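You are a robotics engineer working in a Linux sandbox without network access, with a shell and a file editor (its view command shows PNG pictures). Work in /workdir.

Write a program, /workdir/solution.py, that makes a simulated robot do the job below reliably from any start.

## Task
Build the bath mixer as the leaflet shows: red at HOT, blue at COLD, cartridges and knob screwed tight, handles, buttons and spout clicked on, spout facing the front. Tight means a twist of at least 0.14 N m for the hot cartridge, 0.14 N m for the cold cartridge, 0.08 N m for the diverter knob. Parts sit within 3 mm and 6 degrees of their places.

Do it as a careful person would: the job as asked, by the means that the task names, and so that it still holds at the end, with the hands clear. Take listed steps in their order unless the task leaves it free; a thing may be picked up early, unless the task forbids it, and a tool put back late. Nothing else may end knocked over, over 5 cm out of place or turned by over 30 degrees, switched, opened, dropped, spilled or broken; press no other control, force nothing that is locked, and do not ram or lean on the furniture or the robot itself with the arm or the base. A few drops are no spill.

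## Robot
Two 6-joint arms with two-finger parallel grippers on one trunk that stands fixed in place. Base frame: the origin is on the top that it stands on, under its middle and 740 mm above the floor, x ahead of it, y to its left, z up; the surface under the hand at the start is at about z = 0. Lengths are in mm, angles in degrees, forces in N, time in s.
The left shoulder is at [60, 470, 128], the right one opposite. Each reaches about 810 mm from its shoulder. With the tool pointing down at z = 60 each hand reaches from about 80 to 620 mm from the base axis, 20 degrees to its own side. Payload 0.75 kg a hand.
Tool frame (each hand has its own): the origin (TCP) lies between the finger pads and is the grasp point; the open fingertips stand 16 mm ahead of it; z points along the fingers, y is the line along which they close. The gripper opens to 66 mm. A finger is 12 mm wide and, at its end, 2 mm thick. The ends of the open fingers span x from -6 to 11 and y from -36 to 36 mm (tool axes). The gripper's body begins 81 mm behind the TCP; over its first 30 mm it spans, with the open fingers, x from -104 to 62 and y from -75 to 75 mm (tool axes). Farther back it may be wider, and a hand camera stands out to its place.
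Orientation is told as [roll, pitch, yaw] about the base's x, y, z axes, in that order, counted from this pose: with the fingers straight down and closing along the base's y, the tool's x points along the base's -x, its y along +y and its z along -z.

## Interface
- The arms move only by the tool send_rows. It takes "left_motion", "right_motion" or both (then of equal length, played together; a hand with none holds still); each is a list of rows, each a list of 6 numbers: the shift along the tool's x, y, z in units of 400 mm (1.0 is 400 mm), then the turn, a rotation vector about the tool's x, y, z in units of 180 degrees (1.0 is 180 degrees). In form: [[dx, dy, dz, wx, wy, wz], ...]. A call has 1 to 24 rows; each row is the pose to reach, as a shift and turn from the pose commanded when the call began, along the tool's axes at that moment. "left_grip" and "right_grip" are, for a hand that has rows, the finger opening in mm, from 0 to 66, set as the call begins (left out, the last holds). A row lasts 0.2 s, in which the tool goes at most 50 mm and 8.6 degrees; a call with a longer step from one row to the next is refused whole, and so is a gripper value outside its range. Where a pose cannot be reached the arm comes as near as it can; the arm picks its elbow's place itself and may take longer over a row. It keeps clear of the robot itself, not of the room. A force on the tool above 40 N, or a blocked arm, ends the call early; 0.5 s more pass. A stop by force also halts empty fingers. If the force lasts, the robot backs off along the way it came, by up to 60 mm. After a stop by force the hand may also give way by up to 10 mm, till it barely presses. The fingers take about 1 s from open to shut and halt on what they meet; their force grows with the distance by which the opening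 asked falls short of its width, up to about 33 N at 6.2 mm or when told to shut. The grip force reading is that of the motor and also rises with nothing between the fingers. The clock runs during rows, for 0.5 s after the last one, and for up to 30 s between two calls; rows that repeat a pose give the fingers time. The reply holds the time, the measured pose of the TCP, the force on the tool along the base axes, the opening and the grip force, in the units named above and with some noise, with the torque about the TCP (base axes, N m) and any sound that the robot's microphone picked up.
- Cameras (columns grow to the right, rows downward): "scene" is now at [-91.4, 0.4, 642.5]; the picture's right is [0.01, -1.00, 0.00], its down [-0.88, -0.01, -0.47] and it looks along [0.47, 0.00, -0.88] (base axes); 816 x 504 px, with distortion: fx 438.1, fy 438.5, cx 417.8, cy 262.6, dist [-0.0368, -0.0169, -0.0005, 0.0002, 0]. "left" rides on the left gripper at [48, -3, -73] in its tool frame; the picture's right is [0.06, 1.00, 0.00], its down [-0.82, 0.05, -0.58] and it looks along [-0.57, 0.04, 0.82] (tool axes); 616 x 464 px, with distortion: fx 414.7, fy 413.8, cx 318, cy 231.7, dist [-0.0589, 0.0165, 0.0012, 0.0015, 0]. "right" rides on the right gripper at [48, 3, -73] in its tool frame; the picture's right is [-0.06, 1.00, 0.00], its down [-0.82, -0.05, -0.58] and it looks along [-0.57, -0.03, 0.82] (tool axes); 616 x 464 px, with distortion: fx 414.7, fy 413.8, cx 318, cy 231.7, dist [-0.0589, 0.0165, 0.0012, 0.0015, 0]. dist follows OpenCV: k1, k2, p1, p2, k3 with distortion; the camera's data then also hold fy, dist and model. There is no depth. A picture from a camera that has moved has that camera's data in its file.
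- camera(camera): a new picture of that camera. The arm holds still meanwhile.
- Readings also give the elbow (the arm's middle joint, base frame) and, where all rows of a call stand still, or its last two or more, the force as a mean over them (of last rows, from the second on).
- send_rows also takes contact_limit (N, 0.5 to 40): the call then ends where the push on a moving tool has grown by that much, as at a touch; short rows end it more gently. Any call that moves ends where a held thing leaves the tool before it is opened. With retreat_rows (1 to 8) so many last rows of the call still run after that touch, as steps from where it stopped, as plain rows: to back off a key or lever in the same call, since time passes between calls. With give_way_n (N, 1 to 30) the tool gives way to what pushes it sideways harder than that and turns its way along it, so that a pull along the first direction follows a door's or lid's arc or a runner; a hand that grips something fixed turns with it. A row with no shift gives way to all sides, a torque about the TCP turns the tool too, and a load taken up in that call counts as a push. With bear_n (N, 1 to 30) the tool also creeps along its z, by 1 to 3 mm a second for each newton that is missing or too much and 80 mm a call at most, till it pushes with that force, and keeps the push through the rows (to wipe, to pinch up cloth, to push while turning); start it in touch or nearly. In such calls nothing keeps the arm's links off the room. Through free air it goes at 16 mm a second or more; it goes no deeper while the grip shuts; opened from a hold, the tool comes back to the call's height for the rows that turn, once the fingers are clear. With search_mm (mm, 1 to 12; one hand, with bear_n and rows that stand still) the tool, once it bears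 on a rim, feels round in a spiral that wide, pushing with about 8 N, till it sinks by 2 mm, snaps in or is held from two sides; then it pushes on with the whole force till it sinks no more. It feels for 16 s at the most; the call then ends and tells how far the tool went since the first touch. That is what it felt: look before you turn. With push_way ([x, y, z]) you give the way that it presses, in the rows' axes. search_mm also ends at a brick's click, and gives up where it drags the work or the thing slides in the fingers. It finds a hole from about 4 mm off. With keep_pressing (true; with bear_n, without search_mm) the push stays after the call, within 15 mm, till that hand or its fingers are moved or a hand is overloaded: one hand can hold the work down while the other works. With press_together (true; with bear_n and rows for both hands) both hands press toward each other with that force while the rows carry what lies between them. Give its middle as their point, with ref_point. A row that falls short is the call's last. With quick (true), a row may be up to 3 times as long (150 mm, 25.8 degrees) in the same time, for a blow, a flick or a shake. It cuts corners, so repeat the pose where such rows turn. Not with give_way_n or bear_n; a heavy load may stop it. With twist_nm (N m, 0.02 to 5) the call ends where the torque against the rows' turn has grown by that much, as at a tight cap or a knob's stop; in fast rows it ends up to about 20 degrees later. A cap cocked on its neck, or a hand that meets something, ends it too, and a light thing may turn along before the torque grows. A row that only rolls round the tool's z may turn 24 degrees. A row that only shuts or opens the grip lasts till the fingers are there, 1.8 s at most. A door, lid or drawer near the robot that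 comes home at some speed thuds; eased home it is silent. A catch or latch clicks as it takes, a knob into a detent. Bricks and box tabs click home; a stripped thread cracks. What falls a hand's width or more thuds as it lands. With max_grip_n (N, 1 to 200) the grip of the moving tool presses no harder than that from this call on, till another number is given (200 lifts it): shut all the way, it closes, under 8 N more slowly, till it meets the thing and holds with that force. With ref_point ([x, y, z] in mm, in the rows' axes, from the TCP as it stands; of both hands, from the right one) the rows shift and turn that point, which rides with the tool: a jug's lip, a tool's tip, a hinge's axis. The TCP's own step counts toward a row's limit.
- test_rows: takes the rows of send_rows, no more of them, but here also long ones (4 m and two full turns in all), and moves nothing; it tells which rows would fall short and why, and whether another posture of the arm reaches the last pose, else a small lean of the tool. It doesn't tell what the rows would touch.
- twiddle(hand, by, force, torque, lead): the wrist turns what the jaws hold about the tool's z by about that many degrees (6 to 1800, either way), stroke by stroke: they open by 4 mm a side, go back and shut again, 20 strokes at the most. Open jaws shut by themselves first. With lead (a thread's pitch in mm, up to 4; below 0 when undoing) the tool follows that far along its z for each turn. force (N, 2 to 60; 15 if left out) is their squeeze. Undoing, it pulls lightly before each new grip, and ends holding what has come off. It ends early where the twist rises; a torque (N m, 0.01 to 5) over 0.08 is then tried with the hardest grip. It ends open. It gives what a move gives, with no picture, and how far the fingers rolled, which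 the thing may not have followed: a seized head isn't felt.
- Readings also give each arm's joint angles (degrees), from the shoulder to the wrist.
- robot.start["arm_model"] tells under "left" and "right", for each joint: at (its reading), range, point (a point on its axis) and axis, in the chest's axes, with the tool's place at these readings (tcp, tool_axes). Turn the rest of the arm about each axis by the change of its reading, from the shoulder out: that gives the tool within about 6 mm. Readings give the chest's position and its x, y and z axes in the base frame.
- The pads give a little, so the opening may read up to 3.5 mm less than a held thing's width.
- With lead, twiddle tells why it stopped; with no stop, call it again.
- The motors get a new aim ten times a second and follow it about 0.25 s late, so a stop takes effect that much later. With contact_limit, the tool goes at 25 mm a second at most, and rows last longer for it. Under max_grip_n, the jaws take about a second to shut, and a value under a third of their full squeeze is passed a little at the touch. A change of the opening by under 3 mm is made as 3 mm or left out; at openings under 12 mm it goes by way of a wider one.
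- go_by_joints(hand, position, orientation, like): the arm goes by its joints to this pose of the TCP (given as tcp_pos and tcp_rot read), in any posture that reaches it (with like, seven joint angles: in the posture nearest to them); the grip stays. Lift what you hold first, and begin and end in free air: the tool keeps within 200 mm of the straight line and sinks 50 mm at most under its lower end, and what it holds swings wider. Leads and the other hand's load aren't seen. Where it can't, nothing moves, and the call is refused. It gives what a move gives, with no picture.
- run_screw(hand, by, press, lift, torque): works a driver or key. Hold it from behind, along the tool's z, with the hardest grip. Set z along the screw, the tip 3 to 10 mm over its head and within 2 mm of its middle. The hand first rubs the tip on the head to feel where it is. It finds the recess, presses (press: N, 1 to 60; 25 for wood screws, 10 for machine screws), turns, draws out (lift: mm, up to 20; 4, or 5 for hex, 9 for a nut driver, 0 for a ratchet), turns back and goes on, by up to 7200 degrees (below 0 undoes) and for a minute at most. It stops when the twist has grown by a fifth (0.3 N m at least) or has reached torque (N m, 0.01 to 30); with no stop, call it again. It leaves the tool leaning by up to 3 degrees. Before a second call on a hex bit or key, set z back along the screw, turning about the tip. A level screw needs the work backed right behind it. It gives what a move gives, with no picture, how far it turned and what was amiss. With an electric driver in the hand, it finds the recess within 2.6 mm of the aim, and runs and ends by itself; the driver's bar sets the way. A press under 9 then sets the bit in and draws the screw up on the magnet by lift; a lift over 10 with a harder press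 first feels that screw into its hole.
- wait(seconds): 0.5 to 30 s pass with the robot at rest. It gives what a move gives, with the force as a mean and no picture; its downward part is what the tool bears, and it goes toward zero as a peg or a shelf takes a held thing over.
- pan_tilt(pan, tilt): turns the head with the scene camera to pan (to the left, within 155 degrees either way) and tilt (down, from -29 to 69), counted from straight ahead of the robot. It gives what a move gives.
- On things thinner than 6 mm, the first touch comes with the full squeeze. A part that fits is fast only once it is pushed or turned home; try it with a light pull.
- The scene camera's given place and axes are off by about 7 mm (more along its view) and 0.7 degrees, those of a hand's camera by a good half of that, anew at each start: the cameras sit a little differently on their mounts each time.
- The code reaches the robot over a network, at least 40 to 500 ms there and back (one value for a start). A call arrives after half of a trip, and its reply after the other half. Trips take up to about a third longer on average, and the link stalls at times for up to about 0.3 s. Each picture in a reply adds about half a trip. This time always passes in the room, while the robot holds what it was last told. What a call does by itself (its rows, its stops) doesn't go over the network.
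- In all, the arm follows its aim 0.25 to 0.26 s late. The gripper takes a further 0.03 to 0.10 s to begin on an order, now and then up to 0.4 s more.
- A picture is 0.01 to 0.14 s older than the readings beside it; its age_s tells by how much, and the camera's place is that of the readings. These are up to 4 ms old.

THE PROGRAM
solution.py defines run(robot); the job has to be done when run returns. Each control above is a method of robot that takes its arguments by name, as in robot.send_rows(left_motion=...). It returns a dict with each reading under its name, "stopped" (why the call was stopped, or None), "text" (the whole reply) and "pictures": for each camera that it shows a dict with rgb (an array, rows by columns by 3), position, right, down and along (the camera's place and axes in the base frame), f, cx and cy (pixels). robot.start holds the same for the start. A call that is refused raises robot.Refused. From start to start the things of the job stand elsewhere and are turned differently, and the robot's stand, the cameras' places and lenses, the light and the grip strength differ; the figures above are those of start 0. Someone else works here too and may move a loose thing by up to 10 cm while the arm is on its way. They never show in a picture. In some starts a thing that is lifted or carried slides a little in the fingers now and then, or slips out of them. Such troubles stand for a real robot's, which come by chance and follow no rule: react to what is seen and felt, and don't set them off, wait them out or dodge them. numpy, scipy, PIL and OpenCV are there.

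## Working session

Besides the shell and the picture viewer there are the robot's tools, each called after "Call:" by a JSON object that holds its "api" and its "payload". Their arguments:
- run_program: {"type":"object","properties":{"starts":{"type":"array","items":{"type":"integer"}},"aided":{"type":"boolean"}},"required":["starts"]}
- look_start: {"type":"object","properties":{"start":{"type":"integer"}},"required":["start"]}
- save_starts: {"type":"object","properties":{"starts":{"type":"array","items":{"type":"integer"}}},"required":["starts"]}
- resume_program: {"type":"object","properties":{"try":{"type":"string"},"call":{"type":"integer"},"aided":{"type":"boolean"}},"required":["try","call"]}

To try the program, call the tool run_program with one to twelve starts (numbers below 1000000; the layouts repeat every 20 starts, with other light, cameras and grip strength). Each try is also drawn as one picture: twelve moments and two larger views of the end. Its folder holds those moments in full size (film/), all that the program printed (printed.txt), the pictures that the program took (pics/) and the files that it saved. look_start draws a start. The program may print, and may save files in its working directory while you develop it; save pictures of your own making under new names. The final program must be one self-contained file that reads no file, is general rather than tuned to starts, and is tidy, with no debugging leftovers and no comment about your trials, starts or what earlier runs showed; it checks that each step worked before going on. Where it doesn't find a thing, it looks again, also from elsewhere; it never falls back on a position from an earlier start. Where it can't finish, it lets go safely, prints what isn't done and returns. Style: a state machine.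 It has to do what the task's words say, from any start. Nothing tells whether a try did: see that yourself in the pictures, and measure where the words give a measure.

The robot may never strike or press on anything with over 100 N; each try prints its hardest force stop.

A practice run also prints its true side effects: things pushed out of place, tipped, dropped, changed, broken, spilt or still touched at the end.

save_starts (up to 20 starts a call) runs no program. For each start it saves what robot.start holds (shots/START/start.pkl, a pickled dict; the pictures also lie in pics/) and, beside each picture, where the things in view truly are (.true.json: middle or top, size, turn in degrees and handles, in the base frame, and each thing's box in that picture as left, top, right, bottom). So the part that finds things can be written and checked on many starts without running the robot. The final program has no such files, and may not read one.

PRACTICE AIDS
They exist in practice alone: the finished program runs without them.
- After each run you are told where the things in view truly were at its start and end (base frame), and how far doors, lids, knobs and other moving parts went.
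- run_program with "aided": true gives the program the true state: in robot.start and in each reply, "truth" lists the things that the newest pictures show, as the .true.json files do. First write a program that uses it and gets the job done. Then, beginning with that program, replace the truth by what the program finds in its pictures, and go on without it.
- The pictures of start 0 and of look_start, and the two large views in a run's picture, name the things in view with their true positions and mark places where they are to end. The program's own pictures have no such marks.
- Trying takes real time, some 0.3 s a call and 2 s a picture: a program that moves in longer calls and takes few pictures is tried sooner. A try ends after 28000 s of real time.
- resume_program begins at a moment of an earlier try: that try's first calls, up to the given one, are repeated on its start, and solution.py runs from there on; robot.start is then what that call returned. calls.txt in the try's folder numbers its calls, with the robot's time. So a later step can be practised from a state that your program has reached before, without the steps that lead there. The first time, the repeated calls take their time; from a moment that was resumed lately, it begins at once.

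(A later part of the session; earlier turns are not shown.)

```bash
cd /workdir/dev; ls; wc -l src/*; ls ../runs | tail -20
```

```text
__pycache__
a1.py
a2.py
base.py
body.py
body2.py
body3.py
bodyfit.py
build.py
cal.pkl
cl.sh
cp.py
devhooks.py
dv.py
e1.py
e10.py
e11.py
e12.py
e2.py
e22.py
e3.py
e30.py
e31.py
e36.py
e4.py
e48.py
e5.py
e6.py
e7.py
e8.py
e9.py
ed.py
fing.py
fing2.py
fr.pkl
fr.py
fr2.py
fr3.py
fr4.py
fr5.py
frb.py
gm.pkl
gm.py
gm2.py
gm3.pkl
gm3.py
gm4.py
gm5.py
gm6.py
harness.py
harness2.py
hv.py
lay.py
lg.sh
lib.py
lies.pkl
mont.py
multi.py
p1.py
p2.py
p3.py
p4.py
p5.py
plan.txt
reg.pkl
rows.pkl
rw.py
rw2.py
sel.py
shapes0.py
sp1.py
sp2.py
sp3.py
sp4.py
src
src_028
src_032
src_035
src_037
src_042
src_044
src_old1
src_old2
t1.py
t10.py
t11.py
t12.py
t13.py
t14.py
t15.py
t16.py
t17.py
t18.py
t19.py
t2.py
t20.py
t21.py
t21b.py
t22.py
t23.py
t24.py
t25.py
t26.py
t27.py
t28.py
t29.py
t3.py
t30.py
t31.py
t32.py
t33.py
t34.py
t35.py
t36.py
t37.py
t38.py
t39.py
t4.py
t40.py
t41.py
t42.py
t43.py
t44.py
t45.py
t46.py
t47.py
t48.py
t49.py
t5.py
t50.py
t51.py
t52.py
t6.py
t7.py
t8.py
t9.py
tw.py
v016.pkl
vis0.py
    14 src/00_head.py
   215 src/10_geometry.py
   288 src/20_vision.py
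    67 src/30_body.py
   166 src/35_parts.py
    77 src/36_finding.py
   332 src/40_arm.py
   176 src/50_table.py
    34 src/55_steps.py
   280 src/60_planning.py
   665 src/70_job.py
  2314 total
042_start2
043_start2
044_start75
044_start76
044_start77
044_start78
044_start79
044_start80
044_start81
044_start82
044_start83
044_start84
044_start85
044_start87
045_start0
045_start11
045_start14
045_start3
045_start6
045_start8
```

```bash
cd /workdir/dev; cat src/70_job*
```

```text
# ---------------------------------------------------------------- the job

class State(Enum):
    SURVEY = auto()         # find the body and the leaflet with the head camera
    CALIBRATE = auto()      # learn each arm's errors from pictures of the body
    SEARCH = auto()         # find the loose things with the head camera
    SCOUT = auto()          # look for a missing part with the hand cameras
    CHOOSE = auto()         # take the next step of the leaflet, a part and a plan for it
    APPROACH = auto()       # go over the part and find it with the hand camera
    DRAG = auto()           # draw it away from what leaves the fingers no room
    GRASP = auto()
    CARRY = auto()
    SET_DOWN = auto()       # stand it on the table for the other arm or another grip
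    NEST = auto()           # stand the spout in its block
    INSERT = auto()
    SCREW = auto()
    TIGHTEN = auto()
    PRESS = auto()          # press it home in the grip
    PUSH = auto()           # press it home with the fingertips
    RELEASE = auto()
    CHECK = auto()          # see that the part is home
    FINISH = auto()
    END = auto()


class Trouble(Exception):
    """Something did not work; the state tells where to go on."""

    def __init__(self, what, state):
        super().__init__(what)
        self.state = state


HEAD_VIEWS = ((0, 58), (25, 55), (-25, 55), (0, 45), (55, 62), (-55, 62), (0, 69))
MOST_TROUBLES = 40          # in one step
DRAG_GRIP = 10              # N
RUN_GRIP = 15               # N; in a quick stroke the jaws slip on a part before its thread can come to harm
TIGHT_GRIP = 24             # N
MOST_PUSH = 32              # N
PROBES = np.array([[0, 0, 0], [2.5, 0, 0], [-2.5, 0, 0], [0, 2.2, 0], [0, -2.2, 0], [4.5, 0, 0], [-4.5, 0, 0]])


class Job:
    def __init__(self, robot):
        self.robot = robot
        self.arms = [Arm(robot, "left"), Arm(robot, "right")]
        self.table = Table(self.arms)
        self.planner = Planner(self.table, self.arms)
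        self.steps = LEAFLET
        self.plan = None
        self.held = None            # the pose of the thing in the hand, in the tool's frame
        self.fast = False           # this step's part is screwed tight or has clicked
        self.placed = False         # it has been let go on the body and is not checked yet
        self.seat = 0.0             # the height at which the part that is being screwed in should get tight
        self.frictions = []         # the twists of its free strokes
        self.parked = set()
        self.onlookers = set()      # the arms that have had a look at the chosen part
        self.troubles = 0
        self.misses = 0             # how often this step's part has not gone in

    def run(self, state=State.SURVEY):
        while state is not State.END:
            #D state = dev_state(self, state)
            try:
                state = getattr(self, state.name.lower())()
            except (Trouble, self.robot.Refused) as trouble:
                print(f"{self.step.name if self.step else 'end'}: {trouble}")
                self.troubles += 1
                state = getattr(trouble, "state", State.SEARCH)
                if self.troubles > MOST_TROUBLES:
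                    state = State.FINISH if self.troubles < MOST_TROUBLES + 8 else State.END
        undone = [step.name for step in self.steps if step not in self.table.mounted]
        print("Not done: " + ", ".join(undone) if undone else "The mixer is built.")

    @property
    def step(self):
        return next((step for step in self.steps if step not in self.table.mounted), None)

    @property
    def arm(self):
        return self.plan.arm

    @property
    def thing(self):
        return self.plan.thing

    def candidates(self):
        """The loose parts that may do for this step, the likeliest first."""
        step = self.step
        side = self.table.body.R[:, 1] * np.sign(step.at[1])
        things = [thing for thing in self.table.all_of(step.shape) if thing.colour != -step.colour or not step.colour]
        return sorted(things, key=lambda thing: (-abs(thing.colour), -thing.moves, -thing.redness * step.colour,
                                                 -thing.pose.p @ side))

    # ---- getting about

    def travel(self, arm, goal):
        """Takes an arm to a pose, after the other one has made way."""
        for other in self.arms:
            if other is not arm:
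                self.park(other)
        self.parked.discard(arm)
        self.go(arm, goal)

    def go(self, arm, goal):
        carrying = self.held is not None and arm is self.arm
        load = self.held(self.thing.shape.hull) if carrying else None
        solids = self.table.solids() + [solid for other in self.arms if other is not arm for solid in other.solids()]
        legs = route(arm, goal, solids, load)
        if legs is None:
            arm.move(aloft(arm, arm.tool, min(arm.tool.p[2] + 40, 260)))
            raise Trouble("no free way for the arm", State.SEARCH)
        for leg in legs:
            if not arm.follow(leg, 32 if carrying else 44):
                stop = arm.reply["stopped"]
                #D dev_reply(arm)
                self.feel_held()
                raise Trouble(f"the arm was {stop}", State.SEARCH)

    def park(self, arm):
        if arm not in self.parked:
            side = np.sign(arm.chain.shoulder[1])
            self.go(arm, Pose(arm.chain.shoulder + [110, 190 * side, 110], rotation(60 * side * Z) @ DOWN))
            self.parked.add(arm)

    # ---- looking

    def head_views(self):
        """Pictures of the head camera from one direction after another, set right by the body in them."""
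        for arm in self.arms:
            self.park(arm)
        for pan, tilt in HEAD_VIEWS:
            self.robot.pan_tilt(pan=pan, tilt=tilt)
            view = View(self.robot.camera(camera="scene")["pictures"]["scene"])
            view.screens = [solid for arm in self.arms for solid in arm.solids()]
            fit = find_body(view, self.table.assembly_outline)
            #D dev('head', fit.pose.p, fit.pose.yaw, fit.support, fit.count)
            if fit.support > 0.4:
                moved = norm((fit.pose.p - self.table.body.p)[:2]) > 14
                if moved or abs(wrap(fit.pose.yaw - self.table.body.yaw)) > 3:
                    self.table.body = Pose.upright(fit.pose.p * [1, 1, 0], fit.pose.yaw)
                view.pose = view.pose.shifted(self.table.body.p - fit.pose.p)
                yield view

    def sight_body(self, view):
        """The body as a hand's picture shows it, level, and true at the place of this step."""
        body, outline = self.table.body, self.table.assembly_outline
        at = np.array([*self.step.at, self.step.entry])
        for doubt in (1, 3):
            fit = fit_body(view, outline, body, doubt, view.screens)
            fit = refine(view, outline, fit.pose, 3 * doubt, 0.3 * doubt, view.screens, (2,), body)
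            #D dev('body', fit.pose(at) - body(at), wrap(fit.pose.yaw - body.yaw), fit.support, fit.count)
            if fit.support > 0.38 and fit.count > 40:
                seen = Pose.upright(fit.pose(at), fit.pose.yaw) @ Pose(-at)
                self.table.body = Pose(seen.p * [1, 1, 0], seen.R)
                return seen
        self.arm.move(self.arm.tool.shifted(self.clearance() * Z), 10)
        raise Trouble("the body is not where it was", State.SEARCH)

    def clearance(self):
        """How far the hand has to go up for its part to be clear of the place of this step."""
        return 0 if self.held is None else max(self.plan.step.over + HOVER - (self.arm.tool @ self.held).p[2], 0)

    def sight_held(self, margin=0.1):
        """Measures how the thing lies in the hand; a new pose has to fit better by that margin. Gives the picture."""
        arm, shape = self.arm, self.thing.shape
        self.feel_held()
        view = arm.look()
        pose, view.pose = view.pose, arm.camera(arm.errors)
        screens = [solid.at(arm.tool.inv()) for solid in self.table.assembly()[1:] + [
            block.solids[0] for block in self.table.all_of(*NESTS)] if solid.distance(view.eye[None])[0] > 0]
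        kept = judged(view, shape, refine(view, shape.outline, self.held, 0.3, 0.3, screens, (2,)))
        searches = (((-3, 0, 3), (-5, 0, 5), 6), ((-8, -4, 0, 4, 8), range(-24, 25, 8), 10))
        for slides, pitches, reach in (((0,), (0,), 4),) if shape is SPOUT else searches:
            guesses = [self.held.turned(rotation(pitch * Y), PAD_MIDDLE * Z).shifted(slide * Z)
                       for slide in slides for pitch in pitches]
            slack = ((2, 1, 2), (0.5, 1, 1)) if shape is SPOUT else ((3, 1, 4), (1, 3, 3))
            seen = fit_thing(view, shape, guesses, reach, screens, *slack, level=False, keep=6)
            #D dev('held', seen.pose.p - self.held.p, rotation_vector(seen.pose.R @ self.held.R.T), seen.support, kept.support, seen.score, seen.redness, arm.gap)
            if seen.evidence > max(0.4, kept.evidence + margin):
                self.held, kept = seen.pose, seen
            if kept.support > 0.55:
                break
            margin = max(margin, 0.15)
        self.thing.note_colour(kept.redness)
        view.pose, view.screens = pose, shape.at(arm.tool @ self.held)
        return view

    def sight_target(self, margin=0.1):
        """Looks at the held part and at its place. Gives the tool's pose that sets it there."""
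        plan = self.plan
        yaw = plan.target.yaw - self.table.body.yaw
        body = self.sight_body(self.sight_held(margin))
        plan.target = body @ Pose.upright([*plan.step.at, plan.step.rest], yaw)
        return plan.target @ self.held.inv()

    def inspect(self):
        """Looks at the part on the body, if need be from three sides. Gives the body, the part's home and the part."""
        arm, step, thing = self.arm, self.step, self.thing
        for turn in (0, 65, -65):
            over = backed_off(arm, thing, (thing.pose @ self.plan.grip).turned(rotation(turn * Z), thing.pose.p))
            if norm(over.p - arm.tool.p) > 20 or norm(rotation_vector(over.R @ arm.tool.R.T)) > 15:
                if turn and not arm.reaches(over):
                    continue
                self.travel(arm, over)
            view = arm.look()
            view.screens = thing.solids
            body = self.sight_body(view)
            home = Pose.upright(body([*step.at, step.home]), thing.pose.yaw)
            seen = sight_on_body(view, step, home, self.table.assembly())
            if seen:
                break
        return body, home, seen

    # ---- handling

    def feel_held(self):
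        """Raises a trouble if the thing has left the hand."""
        if self.held is None:
            return
        if self.arm.reply["stopped"]:
            self.arm.pause()
        if self.arm.gap < self.thing.shape.width - 7:
            over_place = self.plan.step is self.step and norm((self.arm.tool.p - self.plan.target.p)[:2]) < 20
            if self.arm.gap > 2 and not over_place:
                # It has fallen only a little way, and the jaws have shut on a thinner part of it.
                self.let_go(self.arm.tool @ self.held)
                self.table.drop(self.thing)
            self.held, self.table.carried = None, []
            self.table.note_spill()
            raise Trouble("the part slipped out of the hand", State.RELEASE if over_place else State.SEARCH)

    def has_slid(self):
        slid = self.plan.grip @ self.held
        return norm(slid.p) > 3.5 or norm(rotation_vector(slid.R)) > 5

    def come_over(self):
        """Brings the hand right over its grip on the thing, and looks a last time."""
        arm, thing = self.arm, self.thing
        self.travel(arm, backed_off(arm, thing, thing.pose @ self.plan.grip))
        if not self.table.update(arm.look(), thing, 6):
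            thing.doubts += 1
            if thing.doubts % 2 == 0:
                self.forget(thing)
            raise Trouble("the part is not under the hand", State.CHOOSE)

    def descend(self, thing, grip):
        """Goes down on a thing that the hand stands over. Gives by how much the hand misses the grip."""
        arm, tool = self.arm, thing.pose @ grip
        arm.settle(backed_off(arm, thing, tool), 2, 6, 2)
        arm.move(tool @ Pose(-4 * Z), 12)
        if norm(arm.tool.p - tool.p) < 12:
            arm.settle(tool)
        #D dev('at grasp', (tool.inv() @ arm.tool).p)
        miss = norm(arm.tool.p - tool.p)
        if miss >= 5 and (thing.fallen or self.troubles > 1):
            arm.barred.append(arm.joints(tool))
        return miss

    def take(self, thing, grip):
        arm, miss = self.arm, self.descend(thing, grip)
        if miss < 5:
            arm.shut()
        #D dev('grip', arm.gap, arm.reply[arm.side + '_gripper_force'])
        if miss >= 5 or not -6 < arm.gap - thing.shape.width < 5:
            gap = arm.gap
            self.let_go(thing.pose)
            if gap < 3:
                self.forget(thing)
                self.table.note_spill()
            raise Trouble(f"no grip: the hand was {miss:.0f} mm off, the jaws {gap:.0f} mm apart", State.CHOOSE)
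        self.held = arm.tool.inv() @ thing.pose
        self.held.p[1] = grip.inv().p[1]
        self.table.drop(thing)
        self.table.carried = [thing]

    def let_go(self, pose):
        """Leaves the thing at that pose and draws the hand back."""
        arm, thing = self.arm, self.thing
        arm.relax()
        arm.open(thing.shape.width + 14)
        thing.pose, self.held, self.table.carried = pose, None, []
        if thing not in self.table.loose:
            self.table.loose.append(thing)
        arm.move(backed_off(arm, thing, arm.tool), 12)

    def leave(self, pose):
        """Lets go of a thing on its way. From the third stop on, each counts as a trouble."""
        self.troubles += self.thing.moves > 1
        self.thing.moves += 1
        self.let_go(pose)

    def lower(self, tool, touch, most=9.0):
        """Lines the tool up over a pose and lowers it there; at the height touch the part may meet something."""
        self.arm.line_up(tool, touch)
        self.arm.lower(tool, touch, most)
        self.feel_held()

    def press_down(self):
        """Pushes ever harder, till the part clicks or the push is as hard as it may be."""
        arm, axis = self.arm, self.arm.tool
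        for push in range(8, 50, 4):
            if self.clicked() or arm.push > (MOST_PUSH if self.step.clicks else 12) or not arm.bear(axis, 1.5, push):
                break
            #D dev('press', push, arm.tool.p - (self.plan.target @ self.plan.grip).p, arm.reply[arm.side + '_wrist_force'], arm.gap, arm.sounds)
        self.fast = self.clicked()

    def clicked(self):
        return self.step.clicks and self.arm.sounds.rfind("snap") > self.arm.sounds.rfind("pop")

    def turn(self, angle, **options):
        """Rolls the hand and lets the target sink along the thread. Tells whether nothing stopped it."""
< truncated lines 313-354 >
...arms)
        return State.SEARCH

    def search(self):
        if not all(arm.sightings for arm in self.arms):
            return State.SURVEY
        for count, view in enumerate(self.head_views()):
            if count == 0:
                self.table.note_leaflet(view)
            self.table.confirm(view)
            self.table.survey(view)
            #D dev_table(self)
            enough = self.held is not None or self.placed or self.candidates()
            if enough and (count >= 2 or not any(self.table.missing(shape) for shape in STOCK)):
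                break
        self.feel_held()
        return State.CHOOSE if self.held is not None or self.placed or self.candidates() else State.SCOUT

    def scout(self):
        self.table.refuted = []
        for arm in self.arms:
            out = heading(self.table.body.p - arm.chain.shoulder)
            inward = -np.sign(arm.chain.shoulder[1])
            arm.open(OPEN)
            for turn, radius in ((0, 440), (22, 330), (-22, 440), (-48, 340), (0, 220)):
                bearing = rotation((out + turn * inward) * Z)
                self.travel(arm, Pose(arm.chain.shoulder * [1, 1, 0] + bearing @ [radius, 0, 210], bearing @ DOWN))
                self.table.survey(arm.look(), [self.step.shape])
                #D dev_table(self)
                if self.candidates():
                    return State.CHOOSE
        self.table.spilt, self.table.wary = True, False
        self.troubles += 3
        raise Trouble("the part is not in sight", State.SEARCH)

    def choose(self):
        step = self.step
        if step is None or self.troubles > MOST_TROUBLES:
            return State.FINISH
        if self.placed:
            return State.CHECK
        if self.held is not None:
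            self.plan_for_held()
            return State.CARRY
        if not self.candidates():
            return State.SEARCH
        self.plan_for(self.candidates()[0])
        self.onlookers = set()
        return State.APPROACH

    def plan_for(self, thing):
        while plan := self.planner.mounting(self.step, thing) or self.planner.dragging(thing):
            tool = thing.pose @ plan.grip
            if plan.arm.clears_body(tool) and plan.arm.clears_body(backed_off(plan.arm, thing, tool)):
                self.plan = plan
                #D dev_plan(self)
                return
        self.forget(thing)
        raise Trouble("no hand can take the part", State.SEARCH)

    def plan_for_held(self, wanted=True):
        arm, thing, step, grip = self.arm, self.thing, self.step, self.held.inv()
        wanted = wanted and (thing.colour != -step.colour or not step.colour)
        plan = self.planner.fitting(arm, thing, grip, step) if wanted and not thing.fallen else None
        if plan is None and not thing.fallen:
            plan = self.planner.relay(arm, thing, grip, 0, self.planner.finishes(step, thing, False))
        for tilt in stages(thing):
            plan = plan or self.planner.relay(arm, thing, grip, tilt)
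        if plan is None:
            raise Trouble("no place for the part in the hand", State.SEARCH)
        self.plan = plan
        #D dev_plan(self)

    def forget(self, thing):
        self.table.drop(thing)
        self.table.refuted.append(thing)

    def approach(self):
        arm, thing = self.arm, self.thing
        self.travel(arm, overlook(arm, thing, self.plan.grip))
        arm.open(opening(thing.shape))
        view = arm.look()
        if not self.table.update(view, thing, 22):
            self.table.drop(thing)
            self.table.survey(view, [thing.shape])
            self.table.refuted.append(thing)
            #D dev_table(self)
            raise Trouble("the part is not as it was seen",
                          State.SEARCH if self.table.missing(thing.shape) else State.CHOOSE)
        if thing not in self.candidates()[:1]:
            self.troubles += 1
            return State.CHOOSE
        self.onlookers.add(arm)
        self.plan_for(thing)
        return State.APPROACH if self.arm not in self.onlookers else State.DRAG if self.plan.gap else State.GRASP

    def drag(self):
        arm, thing, plan = self.arm, self.thing, self.plan
        way = plan.target.p - thing.pose.p
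        self.come_over()
        arm.open(plan.gap)
        if self.descend(thing, plan.grip) < 5:
            arm.shut(DRAG_GRIP)
            arm.move(arm.tool.shifted(way + 2 * Z), 6)
            arm.open(plan.gap)
            thing.pose = thing.pose.shifted(way)
        arm.move(backed_off(arm, thing, arm.tool), 12)
        raise Trouble("the part had to be drawn clear", State.CHOOSE)

    def grasp(self):
        arm, thing, grip = self.arm, self.thing, self.plan.grip
        self.come_over()
        if thing not in self.candidates():
            raise Trouble("the part has the other colour", State.CHOOSE)
        lift = self.planner.lift(thing)
        self.take(thing, grip)
        arm.move(arm.tool.shifted(lift * Z), 12)
        view = self.sight_held(-0.05)
        if thing.shape is SPOUT:
            # If it falls back, the jaws shut on its pipe again and feel nothing amiss.
            left, held = (refine(view, SPOUT.outline, pose, 1.5, 1, reaches=(4, 3, 2)).support
                          for pose in (thing.pose, arm.tool @ self.held))
            if left > max(held + 0.1, 0.3):
                self.let_go(thing.pose)
                raise Trouble("the part did not come along", State.CHOOSE)
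        return State.CARRY

    def carry(self):
        if self.has_slid() or self.plan.step is self.step and self.thing.colour == -self.step.colour != 0:
            self.plan_for_held(wanted=not self.step.twist)
        arm, plan = self.arm, self.plan
        step = plan.step
        height = step.over - step.rest + HOVER if step else self.planner.lift(Thing(self.thing.shape, plan.target)) + 7
        self.travel(arm, aloft(arm, plan.target.shifted(height * Z) @ self.held.inv(), 0))
        return State.NEST if step is NESTING else State.INSERT if step else State.SET_DOWN

    def set_down(self):
        target = self.plan.target
        self.sight_held()
        self.lower(target.shifted(-1.5 * Z) @ self.held.inv(), 1.5)
        foot = (self.arm.tool @ self.held).p * [1, 1, 0]
        self.leave(Pose(foot + target.p * Z, target.R) if target.tilt > 20 else Pose.upright(foot, target.yaw))
        return State.CHOOSE

    def nest(self):
        arm, block = self.arm, self.table.all_of(SPOUT_BLOCK)[0]
        depth, yaw = NESTING.entry - NESTING.rest, self.plan.target.yaw - block.pose.yaw
        # Past the hole, the camera sees it between the fingers.
        arm.move(aloft(arm, arm.tool.shifted(10 * Z + 26 * unit(arm.tool.R[:, 0] * [1, 1, 0])), 0), 12)
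        if not self.table.update(self.sight_held(), block, 15, 0.3):
            raise Trouble("the block is not where it was", State.SEARCH)
        target = block.pose @ Pose.upright([*NESTING.at, NESTING.rest], yaw)
        tool = target @ self.held.inv()
        above = tool.shifted((depth + HOVER) * Z)
        arm.settle(above, 1.5, 4, 2)
        self.lower(tool, depth)
        if arm.height(tool) > 8:
            arm.seek(tool)
        if arm.height(tool) > 8:
            arm.relax()
            arm.move(above, 10)
            raise Trouble("the spout does not go into its block", State.NEST)
        self.leave(target.shifted((NESTING.home - NESTING.rest) * Z))
        return State.CHOOSE

    def insert(self):
        arm, step = self.arm, self.plan.step
        depth, self.fast, arm.sounds = step.entry - step.rest, False, ""
        # Feeling round would tip the long spout in the jaws, so it is set down lightly at one place after another.
        probing = step.shape is SPOUT
        for _ in range(3):
            tool = self.sight_target()
            above = tool.shifted((step.over + HOVER - step.rest) * Z)
            if norm((above.p - arm.tool.p)[:2]) < 4 and norm(rotation_vector(above.R @ arm.tool.R.T)) < 3:
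                break
            if not arm.reaches(above) or not arm.reaches(tool):
                raise Trouble("the place is out of reach in this grip", State.CHOOSE)
            arm.settle(above, 1.5, 4, 2)
        if probing:
            tool = tool.shifted(self.plan.target.R @ PROBES[self.misses % len(PROBES)])
        self.lower(tool, depth, 4.5 if probing else 9)
        for last in (probing, True):
            # A black seat cannot be measured in its dark bore, and the fingertips may meet the port before it is down.
            tool = self.sight_target(1 if step.shape is SEAT else 0.1)
            short = min(arm.height(tool), arm.tool(FINGER)[:, 2].min() - PORT_TOP)
            #D dev('inserted', arm.tool.p - tool.p, short, arm.sounds)
            if short < 2.6 or self.clicked() or last and short < depth - 8:
                break
            if last:
                self.misses += 1
                arm.relax()
                arm.move(arm.tool.shifted(self.clearance() * Z), 10)
                if self.misses % (len(PROBES) if probing else 3):
                    raise Trouble(f"the part stopped {short:.0f} mm short", State.INSERT)
                self.plan_for_held(wanted=False)
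                raise Trouble("the part does not go in, and is set down for a fresh look", State.CARRY)
            arm.seek(tool)
        self.seat = self.plan.target.p[2] - (step.rest - step.home)
        self.plan.grip = seated(step.shape, self.plan.grip.R)
        return State.SCREW if step.twist else State.PRESS if step.clicks else State.RELEASE

    def screw(self):
        """Runs the part down its thread in long strokes, to a little short of its seat."""
        arm, step = self.arm, self.step
        self.frictions = []
        if self.has_slid():
            self.regrip(RUN_GRIP)
        arm.bear(arm.tool, 1, 2)
        arm.shut(RUN_GRIP)
        while (left := (self.plan.target.p[2] - self.seat) / step.pitch * 360 - 30) > 5:
            free = self.turn(min(left, 140 - arm.aim[5]), twist_nm=0.12)
            #D dev('stroke', left, arm.twist, arm.tool.p - (self.plan.target @ self.plan.grip).p, arm.gap, arm.reply['stopped'] and 'stopped')
            if not free:
                break
            self.frictions.append(arm.twist)
            if arm.aim[5] > 139:
                self.regrip(RUN_GRIP)
        return State.TIGHTEN

    def tighten(self):
        """Turns on in small steps till the twist, less the wrist's own friction, has twice been what is wanted."""
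        arm, step = self.arm, self.step
        wanted = step.twist + float(np.clip(np.median(self.frictions or [0.05]), 0.02, 0.08))
        self.regrip(TIGHT_GRIP)
        gap, twists = arm.gap, [0.0]
        while len(twists) < 160 and not self.fast:
            if arm.aim[5] > 160 or abs(arm.gap - gap) > 1.5:
                self.regrip(TIGHT_GRIP)
                gap = arm.gap
            self.turn(5 if twists[-1] < 0.6 * wanted else 2.5 if twists[-1] < wanted else 1)
            twists.append(arm.twist)
            #D dev('tighten', arm.q[5], arm.twist, wanted, arm.gap, arm.sounds)
            self.fast = twists[-1] > wanted and twists[-2] > wanted - 0.03
        return State.RELEASE

    def press(self):
        self.press_down()
        return State.RELEASE

    def push(self):
        arm, thing = self.arm, self.thing
        gap, height = thing.shape.crown
        arm.open(gap)
        self.lower(thing.pose.shifted((height - thing.shape.tips) * Z) @ self.plan.grip, 0)
        self.press_down()
        return State.RELEASE

    def release(self):
        self.let_go(self.plan.target)
        self.placed = True
        return State.CHECK

    def check(self):
        arm, step, thing, shape = self.arm, self.step, self.thing, self.step.shape
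        body, home, seen = self.inspect()
        self.placed = False
        if step.clicks:
            self.fast = self.fast and self.clicked()
        if seen is None and self.fast:
            seen = Thing(shape, home)
        #D dev('check', seen and seen.pose.p - home.p, seen and wrap(seen.pose.yaw - body.yaw, shape.period or 1), seen and seen.support, seen and seen.score, seen and seen.redness, self.fast)
        if seen is None:
            self.table.drop(thing)
            self.table.note_spill()
            raise Trouble("the part is not on the body", State.SEARCH)
        thing.pose = self.plan.target = seen.pose
        thing.moves += 1
        aside, high = norm((seen.pose.p - home.p)[:2]), seen.pose.p[2] - home.p[2]
        askew = abs(wrap(seen.pose.yaw - body.yaw, shape.period)) if step.clicks and shape.period else 0
        if aside > 2.6 or askew > 5 or high > max(step.entry - step.home - 2, 3):
            raise Trouble(f"the part is {aside:.0f} mm aside, {high:.0f} mm high, {askew:.0f} degrees askew",
                          State.CHOOSE)
        if step.twist and (high > 3 or not self.fast):
            self.take(thing, self.plan.grip)
            self.fast, self.seat = False, home.p[2] + 2
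            raise Trouble("the part is not screwed home", State.SCREW)
        if not self.fast and (step.clicks or high > 2.6):
            raise Trouble("the part is not pressed home", State.PUSH if shape.crown else State.CHOOSE)
        self.table.drop(thing)
        self.table.mounted[step] = Thing(shape, Pose.upright([*step.at, step.home], seen.pose.yaw - body.yaw))
        self.troubles = self.misses = 0
        print(f"{step.name}: mounted")
        return State.CHOOSE

    def finish(self):
        if self.held is not None:
            self.arm.move(self.arm.tool.shifted(self.planner.lift(self.thing) * Z), 10)
            self.plan = Plan(self.arm, self.thing, self.held.inv(), self.thing.pose, 0)     # back where it was
            return State.CARRY
        for arm in self.arms:
            self.park(arm)
        return State.END


def sight_on_body(view, step, home, screens):
    """The part of a step where it has been let go, at its home or above it; None if it is not there."""
    rises = np.arange(0, step.entry - step.home + 3, 3)
    if step.shape is SEAT:
        # A seat at home is too deep to be seen well, but it blackens the bore and leaves its far edge in sight.
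        top = Pose.upright(home((PORT_TOP - step.home) * Z), heading(home.p - view.eye) - 72)
        if refine(view, lambda eye: circle(10.5, -1.5)[:16], top, 0.4, 0.1, reaches=(3, 2)).support > 0.6:
            return Thing(SEAT, home) if np.sum(1 - view.match("black", top(corners(12, 7, -2)))) < 1.5 else None
        rises = rises[rises > 14]
    reach, shift = (6, (4, 4, 1)) if step.shape in (COLLAR, SEAT) else (2, (0.7, 0.7, 4))
    turns = wrap(np.arange(0, step.shape.period, 10), step.shape.period) if step.twist else [0]
    guesses = [home @ Pose.upright(rise * Z, turn) for rise in rises for turn in turns]
    seen = fit_thing(view, step.shape, guesses, reach, screens, shift, keep=5)
    return seen if seen.support > 0.4 else None


def run(robot):
    Job(robot).run()
```

```bash
cd /workdir/dev; sed -n 308,358p src/70_job.py; cat src/50_table.py src/55_steps.py
```

```text
    def clicked(self):
        return self.step.clicks and self.arm.sounds.rfind("snap") > self.arm.sounds.rfind("pop")

    def turn(self, angle, **options):
        """Rolls the hand and lets the target sink along the thread. Tells whether nothing stopped it."""
        arm, target, before = self.arm, self.plan.target, self.arm.q[5]
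        free = arm.roll(angle, **options)
        sunk = (arm.q[5] - before) / 360 * self.step.pitch
        self.plan.target = target.shifted(-min(sunk, max(target.p[2] - self.seat, 0)) * Z)
        self.feel_held()
        return free

    def regrip(self, force):
        """Opens, rolls back to other flats of the part that is being screwed in, and grips again."""
        arm, period, tool = self.arm, self.step.shape.period, self.plan.target @ self.plan.grip
        roll = arm.q[5] - period * ((arm.q[5] + 165) // period)
        arm.open(self.step.shape.width + 13)
        arm.roll(roll - arm.q[5])
        axis = tool(PAD_MIDDLE * Z)
        tool = arm.actual(np.r_[arm.joints(tool)[:5], roll])
        arm.settle(tool.shifted(axis - tool(PAD_MIDDLE * Z)), 1.2, 2.0, 4)
        arm.relax(0.1)
        arm.shut(force)

    # ---- the states

    def survey(self):
        for view in self.head_views():
            self.table.note_leaflet(view)
            return State.CALIBRATE
        raise Trouble("the mixer body is not in sight", State.SURVEY)

    def calibrate(self):
        body = self.table.body
        for arm in self.arms:
            arm.sightings = []
            out = (body.p - arm.chain.shoulder) * [1, 1, 0]
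            radius = min(norm(out) - 70, 460)
            for back, height, turn, doubt in ((0, 200, 0, 7), (120, 170, 15, 3)):
                place = arm.chain.shoulder * [1, 1, 0] + unit(out) * (radius - back) + height * Z
                self.travel(arm, Pose(place, rotation((heading(out) + turn + wrap(17 * self.troubles, 60)) * Z) @ DOWN))
                fit = fit_body(arm.look(), self.table.assembly_outline, body, doubt)
                #D dev('calibrate', fit.pose.p - body.p, fit.support, fit.count)
                if fit.support < 0.5:
                    raise Trouble("the hand camera does not find the body", State.SURVEY)
                arm.calibrate(fit, body)
        self.table.place_robot(self.arms)
        return State.SEARCH

    def search(self):
        if not all(arm.sightings for arm in self.arms):
# ---------------------------------------------------------------- what is known of the table

TOP = Box(Pose([300, 0, -50]), (1000, 1000, 50))
POLE = [Rod.post(50, 0, 60), Rod([0, 0, 0], [-130, 0, 620], 36)]
SHOULDER = [Rod.post(105, 0, 22), Rod.post(64, 0, 85), Rod.post(52, 0, 165)]
LEAST_SCORE, CLEAR_SCORE = 0.3, 0.41


class Table:
    """The body with what is mounted on it, the loose things, and what stands in the way."""

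    def __init__(self, arms):
        self.place_robot(arms)
        self.leaflet = []
        self.body = Pose()
        self.mounted = {}           # by step, with poses in the body's frame
        self.loose = []
        self.carried = []
        self.refuted = []           # sightings that a closer look did not bear out
        self.spilt = False          # a part has fallen; it may lie anywhere and any way up
        self.wary = False           # only a clear sighting of it counts

    def place_robot(self, arms):
        shifts = [arm.base(arm.errors)(arm.chain.shoulder) - arm.chain.shoulder for arm in arms]
        self.fixtures = [solid.at(Pose(np.mean(shifts, axis=0) * [1, 1, 0])) for solid in POLE]
        for arm, shift in zip(arms, shifts):
            self.fixtures += [solid.at(Pose((arm.chain.shoulder + shift) * [1, 1, 0])) for solid in SHOULDER]

    def note_spill(self):
        self.spilt = self.wary = True

    def assembly(self):
        solids = [PLATE] + BODY_SOLIDS + [solid for thing in self.mounted.values() for solid in thing.solids]
        return [solid.at(self.body) for solid in solids]

    def labels(self):
        return [label.at(self.body) for label in LABELS]

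    def assembly_outline(self, eye):
        things = list(self.mounted.values())
        curves = [seen_past(body_outline(eye), [solid for thing in things for solid in thing.solids], eye)]
        for thing in things:
            others = BODY_SOLIDS + [solid for other in things if other is not thing for solid in other.solids]
            curves.append(seen_past(placed(thing.shape.outline(thing.pose.inv()(eye)), thing.pose), others, eye))
        return np.vstack(curves)

    def solids(self, without=None):
        return ([TOP] + self.fixtures + self.leaflet + self.assembly()
                + [solid for thing in self.loose if thing is not without for solid in thing.solids])

    def note_leaflet(self, view):
        if leaflet := find_leaflet(view):
            self.leaflet = [BOARD.at(leaflet), STAND.at(leaflet)]

    def all_of(self, *shapes):
        return [thing for thing in self.loose if thing.shape in shapes]

    def drop(self, thing):
        self.loose = [other for other in self.loose if other is not thing]

    def missing(self, shape):
        known = self.loose + self.carried + list(self.mounted.values())
        return STOCK[shape] - sum(thing.shape is shape for thing in known)

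    def levels(self, shape, points, fallen):
        """The level that a shape would rest on at these points; nan where it cannot be."""
        points = points * [1, 1, 0] + 5 * Z
        inside = np.abs(points[:, :2] - [330, 0]) < [390, 680 if self.spilt else 600]
        levels = np.where(inside.all(1), 0.0, np.nan)
        for solid in self.fixtures + self.leaflet:
            levels[solid.distance(points) < 2] = np.nan
        levels[PLATE.at(self.body).distance(points) < 0] = PLATE_TOP if self.spilt else np.nan
        for block in self.all_of(*NESTS):
            top = block.shape.height if self.spilt else np.nan
            levels[block.solids[0].distance(points) < 0] = top if fallen else NESTS[block.shape].get(shape, top)
        return levels

    def sight(self, view, shape, fallen=False):
        """All that might be a thing of this shape in the picture."""
        screens = self.fixtures + self.leaflet + self.assembly() + view.screens
        if shape not in NESTS:
            screens = screens + [block.solids[0] for block in self.all_of(*NESTS)]
        if shape is SPOUT and not fallen:
            nests = [block.pose @ Pose.upright([0, 0, 0], end) @ SPOUT_NEST
                     for block in self.all_of(SPOUT_BLOCK) for end in (0, 180)]
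            return [fit_thing(view, shape, [nest], 14, screens, turn=(1, 1, 4)) for nest in nests]
        lies = [rotation(vector) for vector in shape.fallen] if fallen else [np.eye(3)]
        rest = view.without(self.leaflet + self.assembly()[1:] + self.labels() + [
            solid for thing in self.loose if thing.shape not in NESTS for solid in thing.solids])
        return [thing for paint in shape.paints if lies
                for thing in spot(rest, shape, paint, lies, lambda at: self.levels(shape, at, fallen), screens)]

    def admit(self, sighted):
        """Takes the best of the sighted things into the stock, as far as they are missing."""
        for thing in sorted(sighted, key=lambda thing: -thing.score):
            others = self.assembly()[1:] + [solid for other in self.loose for solid in other.solids
                                            if thing.fallen or thing.shape not in NESTS.get(other.shape, ())]
            least = CLEAR_SCORE if self.wary and thing.shape not in (SPOUT, *NESTS) else LEAST_SCORE
            known = any(old.shape is thing.shape and norm(old.middle - thing.middle) < 12
                        for old in self.refuted + self.loose)
            if (thing.score > least and self.missing(thing.shape) > 0 and not known
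                    and np.all(gaps(thing.pose(thing.shape.hull), others) > -4)):
                self.loose.append(thing)

    def survey(self, view, shapes=tuple(STOCK)):
        """Adds the missing things that the picture shows: blocks first, upright before fallen."""
        parts = [shape for shape in shapes if shape not in NESTS]
        rounds = [(parts, [False, True])] if self.spilt else [(parts, [False]), (parts, [True])]
        for kinds, ways in [(NESTS, [False])] + rounds:
            self.admit([thing for shape in kinds if self.missing(shape) > 0
                        for fallen in ways for thing in self.sight(view, shape, fallen)])

    def confirm(self, view):
        """Forgets the things whose places the picture shows to be empty."""
        for thing in list(self.loose):
            screens = self.solids(thing)[1:] + view.screens
            whole = outline_at(view, thing.shape.outline, thing.pose)
            shown = view.shows(view.project(seen_past(whole, screens, view.eye)[:, :3]))
            if shown.sum() > 0.7 * len(whole) and fit_thing(view, thing.shape, [thing.pose], 8, screens).score < 0.2:
                self.drop(thing)

    def nest_of(self, spout):
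        """The block that the spout stands in, if any; that tells at which end the block has its hole."""
        for block in self.all_of(SPOUT_BLOCK):
            for pose in (block.pose, block.pose @ Pose.upright([0, 0, 0], 180)):
                if norm(pose(SPOUT_NEST.p) - spout.pose.p) < 25 and not spout.fallen:
                    block.pose = pose
                    return block
        return None

    def likeliest_lie(self, view, seen, middle, reach, screens):
        """The thing as it was seen or, if that fits better, lying another way."""
        shape, fits = seen.shape, []
        bottom = seen.pose(shape.hull)[:, 2].min()
        for tip in (0 * Y, *shape.fallen) if shape.fallen else ():
            level = bottom if bottom > PLATE_TOP + 20 else self.levels(shape, middle[None], norm(tip) > 0)[0]
            if np.isfinite(level):
                guesses = guesses_at(view, shape, rotation(tip), level, shape.middle, view.project(middle))
                fits.append(fit_thing(view, shape, guesses, reach, screens, (6, 6, 3), (2, 2, 8), keep=5))
        #D dev('lies', seen.pose.tilt, seen.merit, *['%.0f:%.2f' % (fit.pose.tilt, fit.merit) for fit in fits])
        for rival in sorted(fits, key=lambda fit: -fit.merit):
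            # Two lies may have most of their outline in common; what tells them apart counts again.
            lead = rival.fit.support_beyond(seen.fit) - seen.fit.support_beyond(rival.fit)
            if rival.merit + (lead if abs(rival.pose.tilt - seen.pose.tilt) > 25 else -0.12) > seen.merit:
                seen = rival
        return seen

    def update(self, view, thing, reach, least=0.4):
        """Finds a thing within reach of its place in a hand's picture. Tells whether it is there."""
        shape, pose = thing.shape, thing.pose
        span = 4 if reach < 10 else 10 if shape.period in (0, 90, 180, 360) else shape.period / 2
        count = round(span / min(8, 300 / shape.span)) if shape.period or thing.fallen else 0
        turns = [rotation(k * span / max(count, 1) * Z) for k in range(-count, count + 1)]
        block = self.nest_of(thing) if shape is SPOUT else None
        if block and self.update(view, block, reach + 6, 0.3):
            # The block shows better where the spout stands than the spout itself, which may lean in it.
            foot = Pose.upright(block.pose(SPOUT_NEST.p), pose.yaw)
            guesses, reach, slack = [foot.turned(turn, foot.p) for turn in turns], 2, ((0.7, 0.7, 0.5), (2, 2, 6))
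        else:
            guesses = [pose.turned(turn, thing.middle).shifted(up * Z) for turn in turns for up in (-3, 0, 3)]
            slack = ((6, 6, 3),)
        nested = NESTS.get(shape, ())
        screens = self.leaflet + self.assembly() + view.screens + [
            solid for other in self.loose if other is not thing and other.shape not in nested for solid in other.solids]
        seen = fit_thing(view, shape, guesses, reach, screens, *slack, keep=5)
        #D dev('seen', seen.pose.p - pose.p, wrap(seen.pose.yaw - pose.yaw), seen.support, seen.score, seen.redness)
        if reach > 10 and not block:
            seen = self.likeliest_lie(view.without(self.labels()), seen, thing.middle, reach, screens)
        if seen.support < least or reach > 10 and seen.merit < 1.5 * least:
            return False
        thing.pose = Pose.upright(seen.pose.p, seen.pose.yaw) if not seen.fallen and not block else seen.pose
        thing.note_colour(seen.redness)
        for block in self.all_of(*NESTS) if thing.fallen else ():
            if gaps(thing.pose(shape.hull), block.solids).min() < 35:
                self.update(view, block, min(reach, 12), 0.3)
        return True
# ---------------------------------------------------------------- the steps of the leaflet

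@dataclass(eq=False)
class Step:
    """One part to mount. The heights are those of the part's foot."""
    name: str
    shape: Shape
    at: tuple               # its axis in the body's frame
    over: float             # the highest thing that it has to pass over
    entry: float            # here it meets its hole or its stem
    rest: float             # this far the hand lowers it without force
    home: float             # here it ends
    colour: int = 0
    twist: float = 0.0      # screwed this tight, in N m; well over what is asked, as the reading is rough
    pitch: float = 0.0      # of its thread
    clicks: bool = False


def pair(shape, *heights, marked=False, **fastening):
    return [Step(f"{port} {shape.name}", shape, PORTS[port], *heights, colour * marked, **fastening)
            for port, colour in (("hot", RED), ("cold", BLUE))]


LEAFLET = (pair(SEAT, 78, 78, 72.5, 53)
           + pair(CARTRIDGE, 78, 78, 72, 66, marked=True, twist=0.25, pitch=2)
           + pair(SHROUD, 124, 99, 79, 78)
           + [Step("diverter knob", KNOB, DIVERTER, 83, 83, 75.5, 69.5, twist=0.13, pitch=1)]
           + pair(HANDLE, 124, 124, 110, 108.3, marked=True, clicks=True)
           + pair(BUTTON, 135.5, 135.5, 130, 128.5, marked=True, clicks=True)
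           + [Step("collar", COLLAR, PORTS["hub"], 78, 78, 78, 78),
              Step("spout", SPOUT, PORTS["hub"], 89, 89, 68.5, 66, clicks=True)])

# A spout that lies on its side is first stood up in its block; this step is in the block's frame.
NESTING = Step("spout into its block", SPOUT, tuple(SPOUT_NEST.p[:2]), 27, 27, 6, 5)
```

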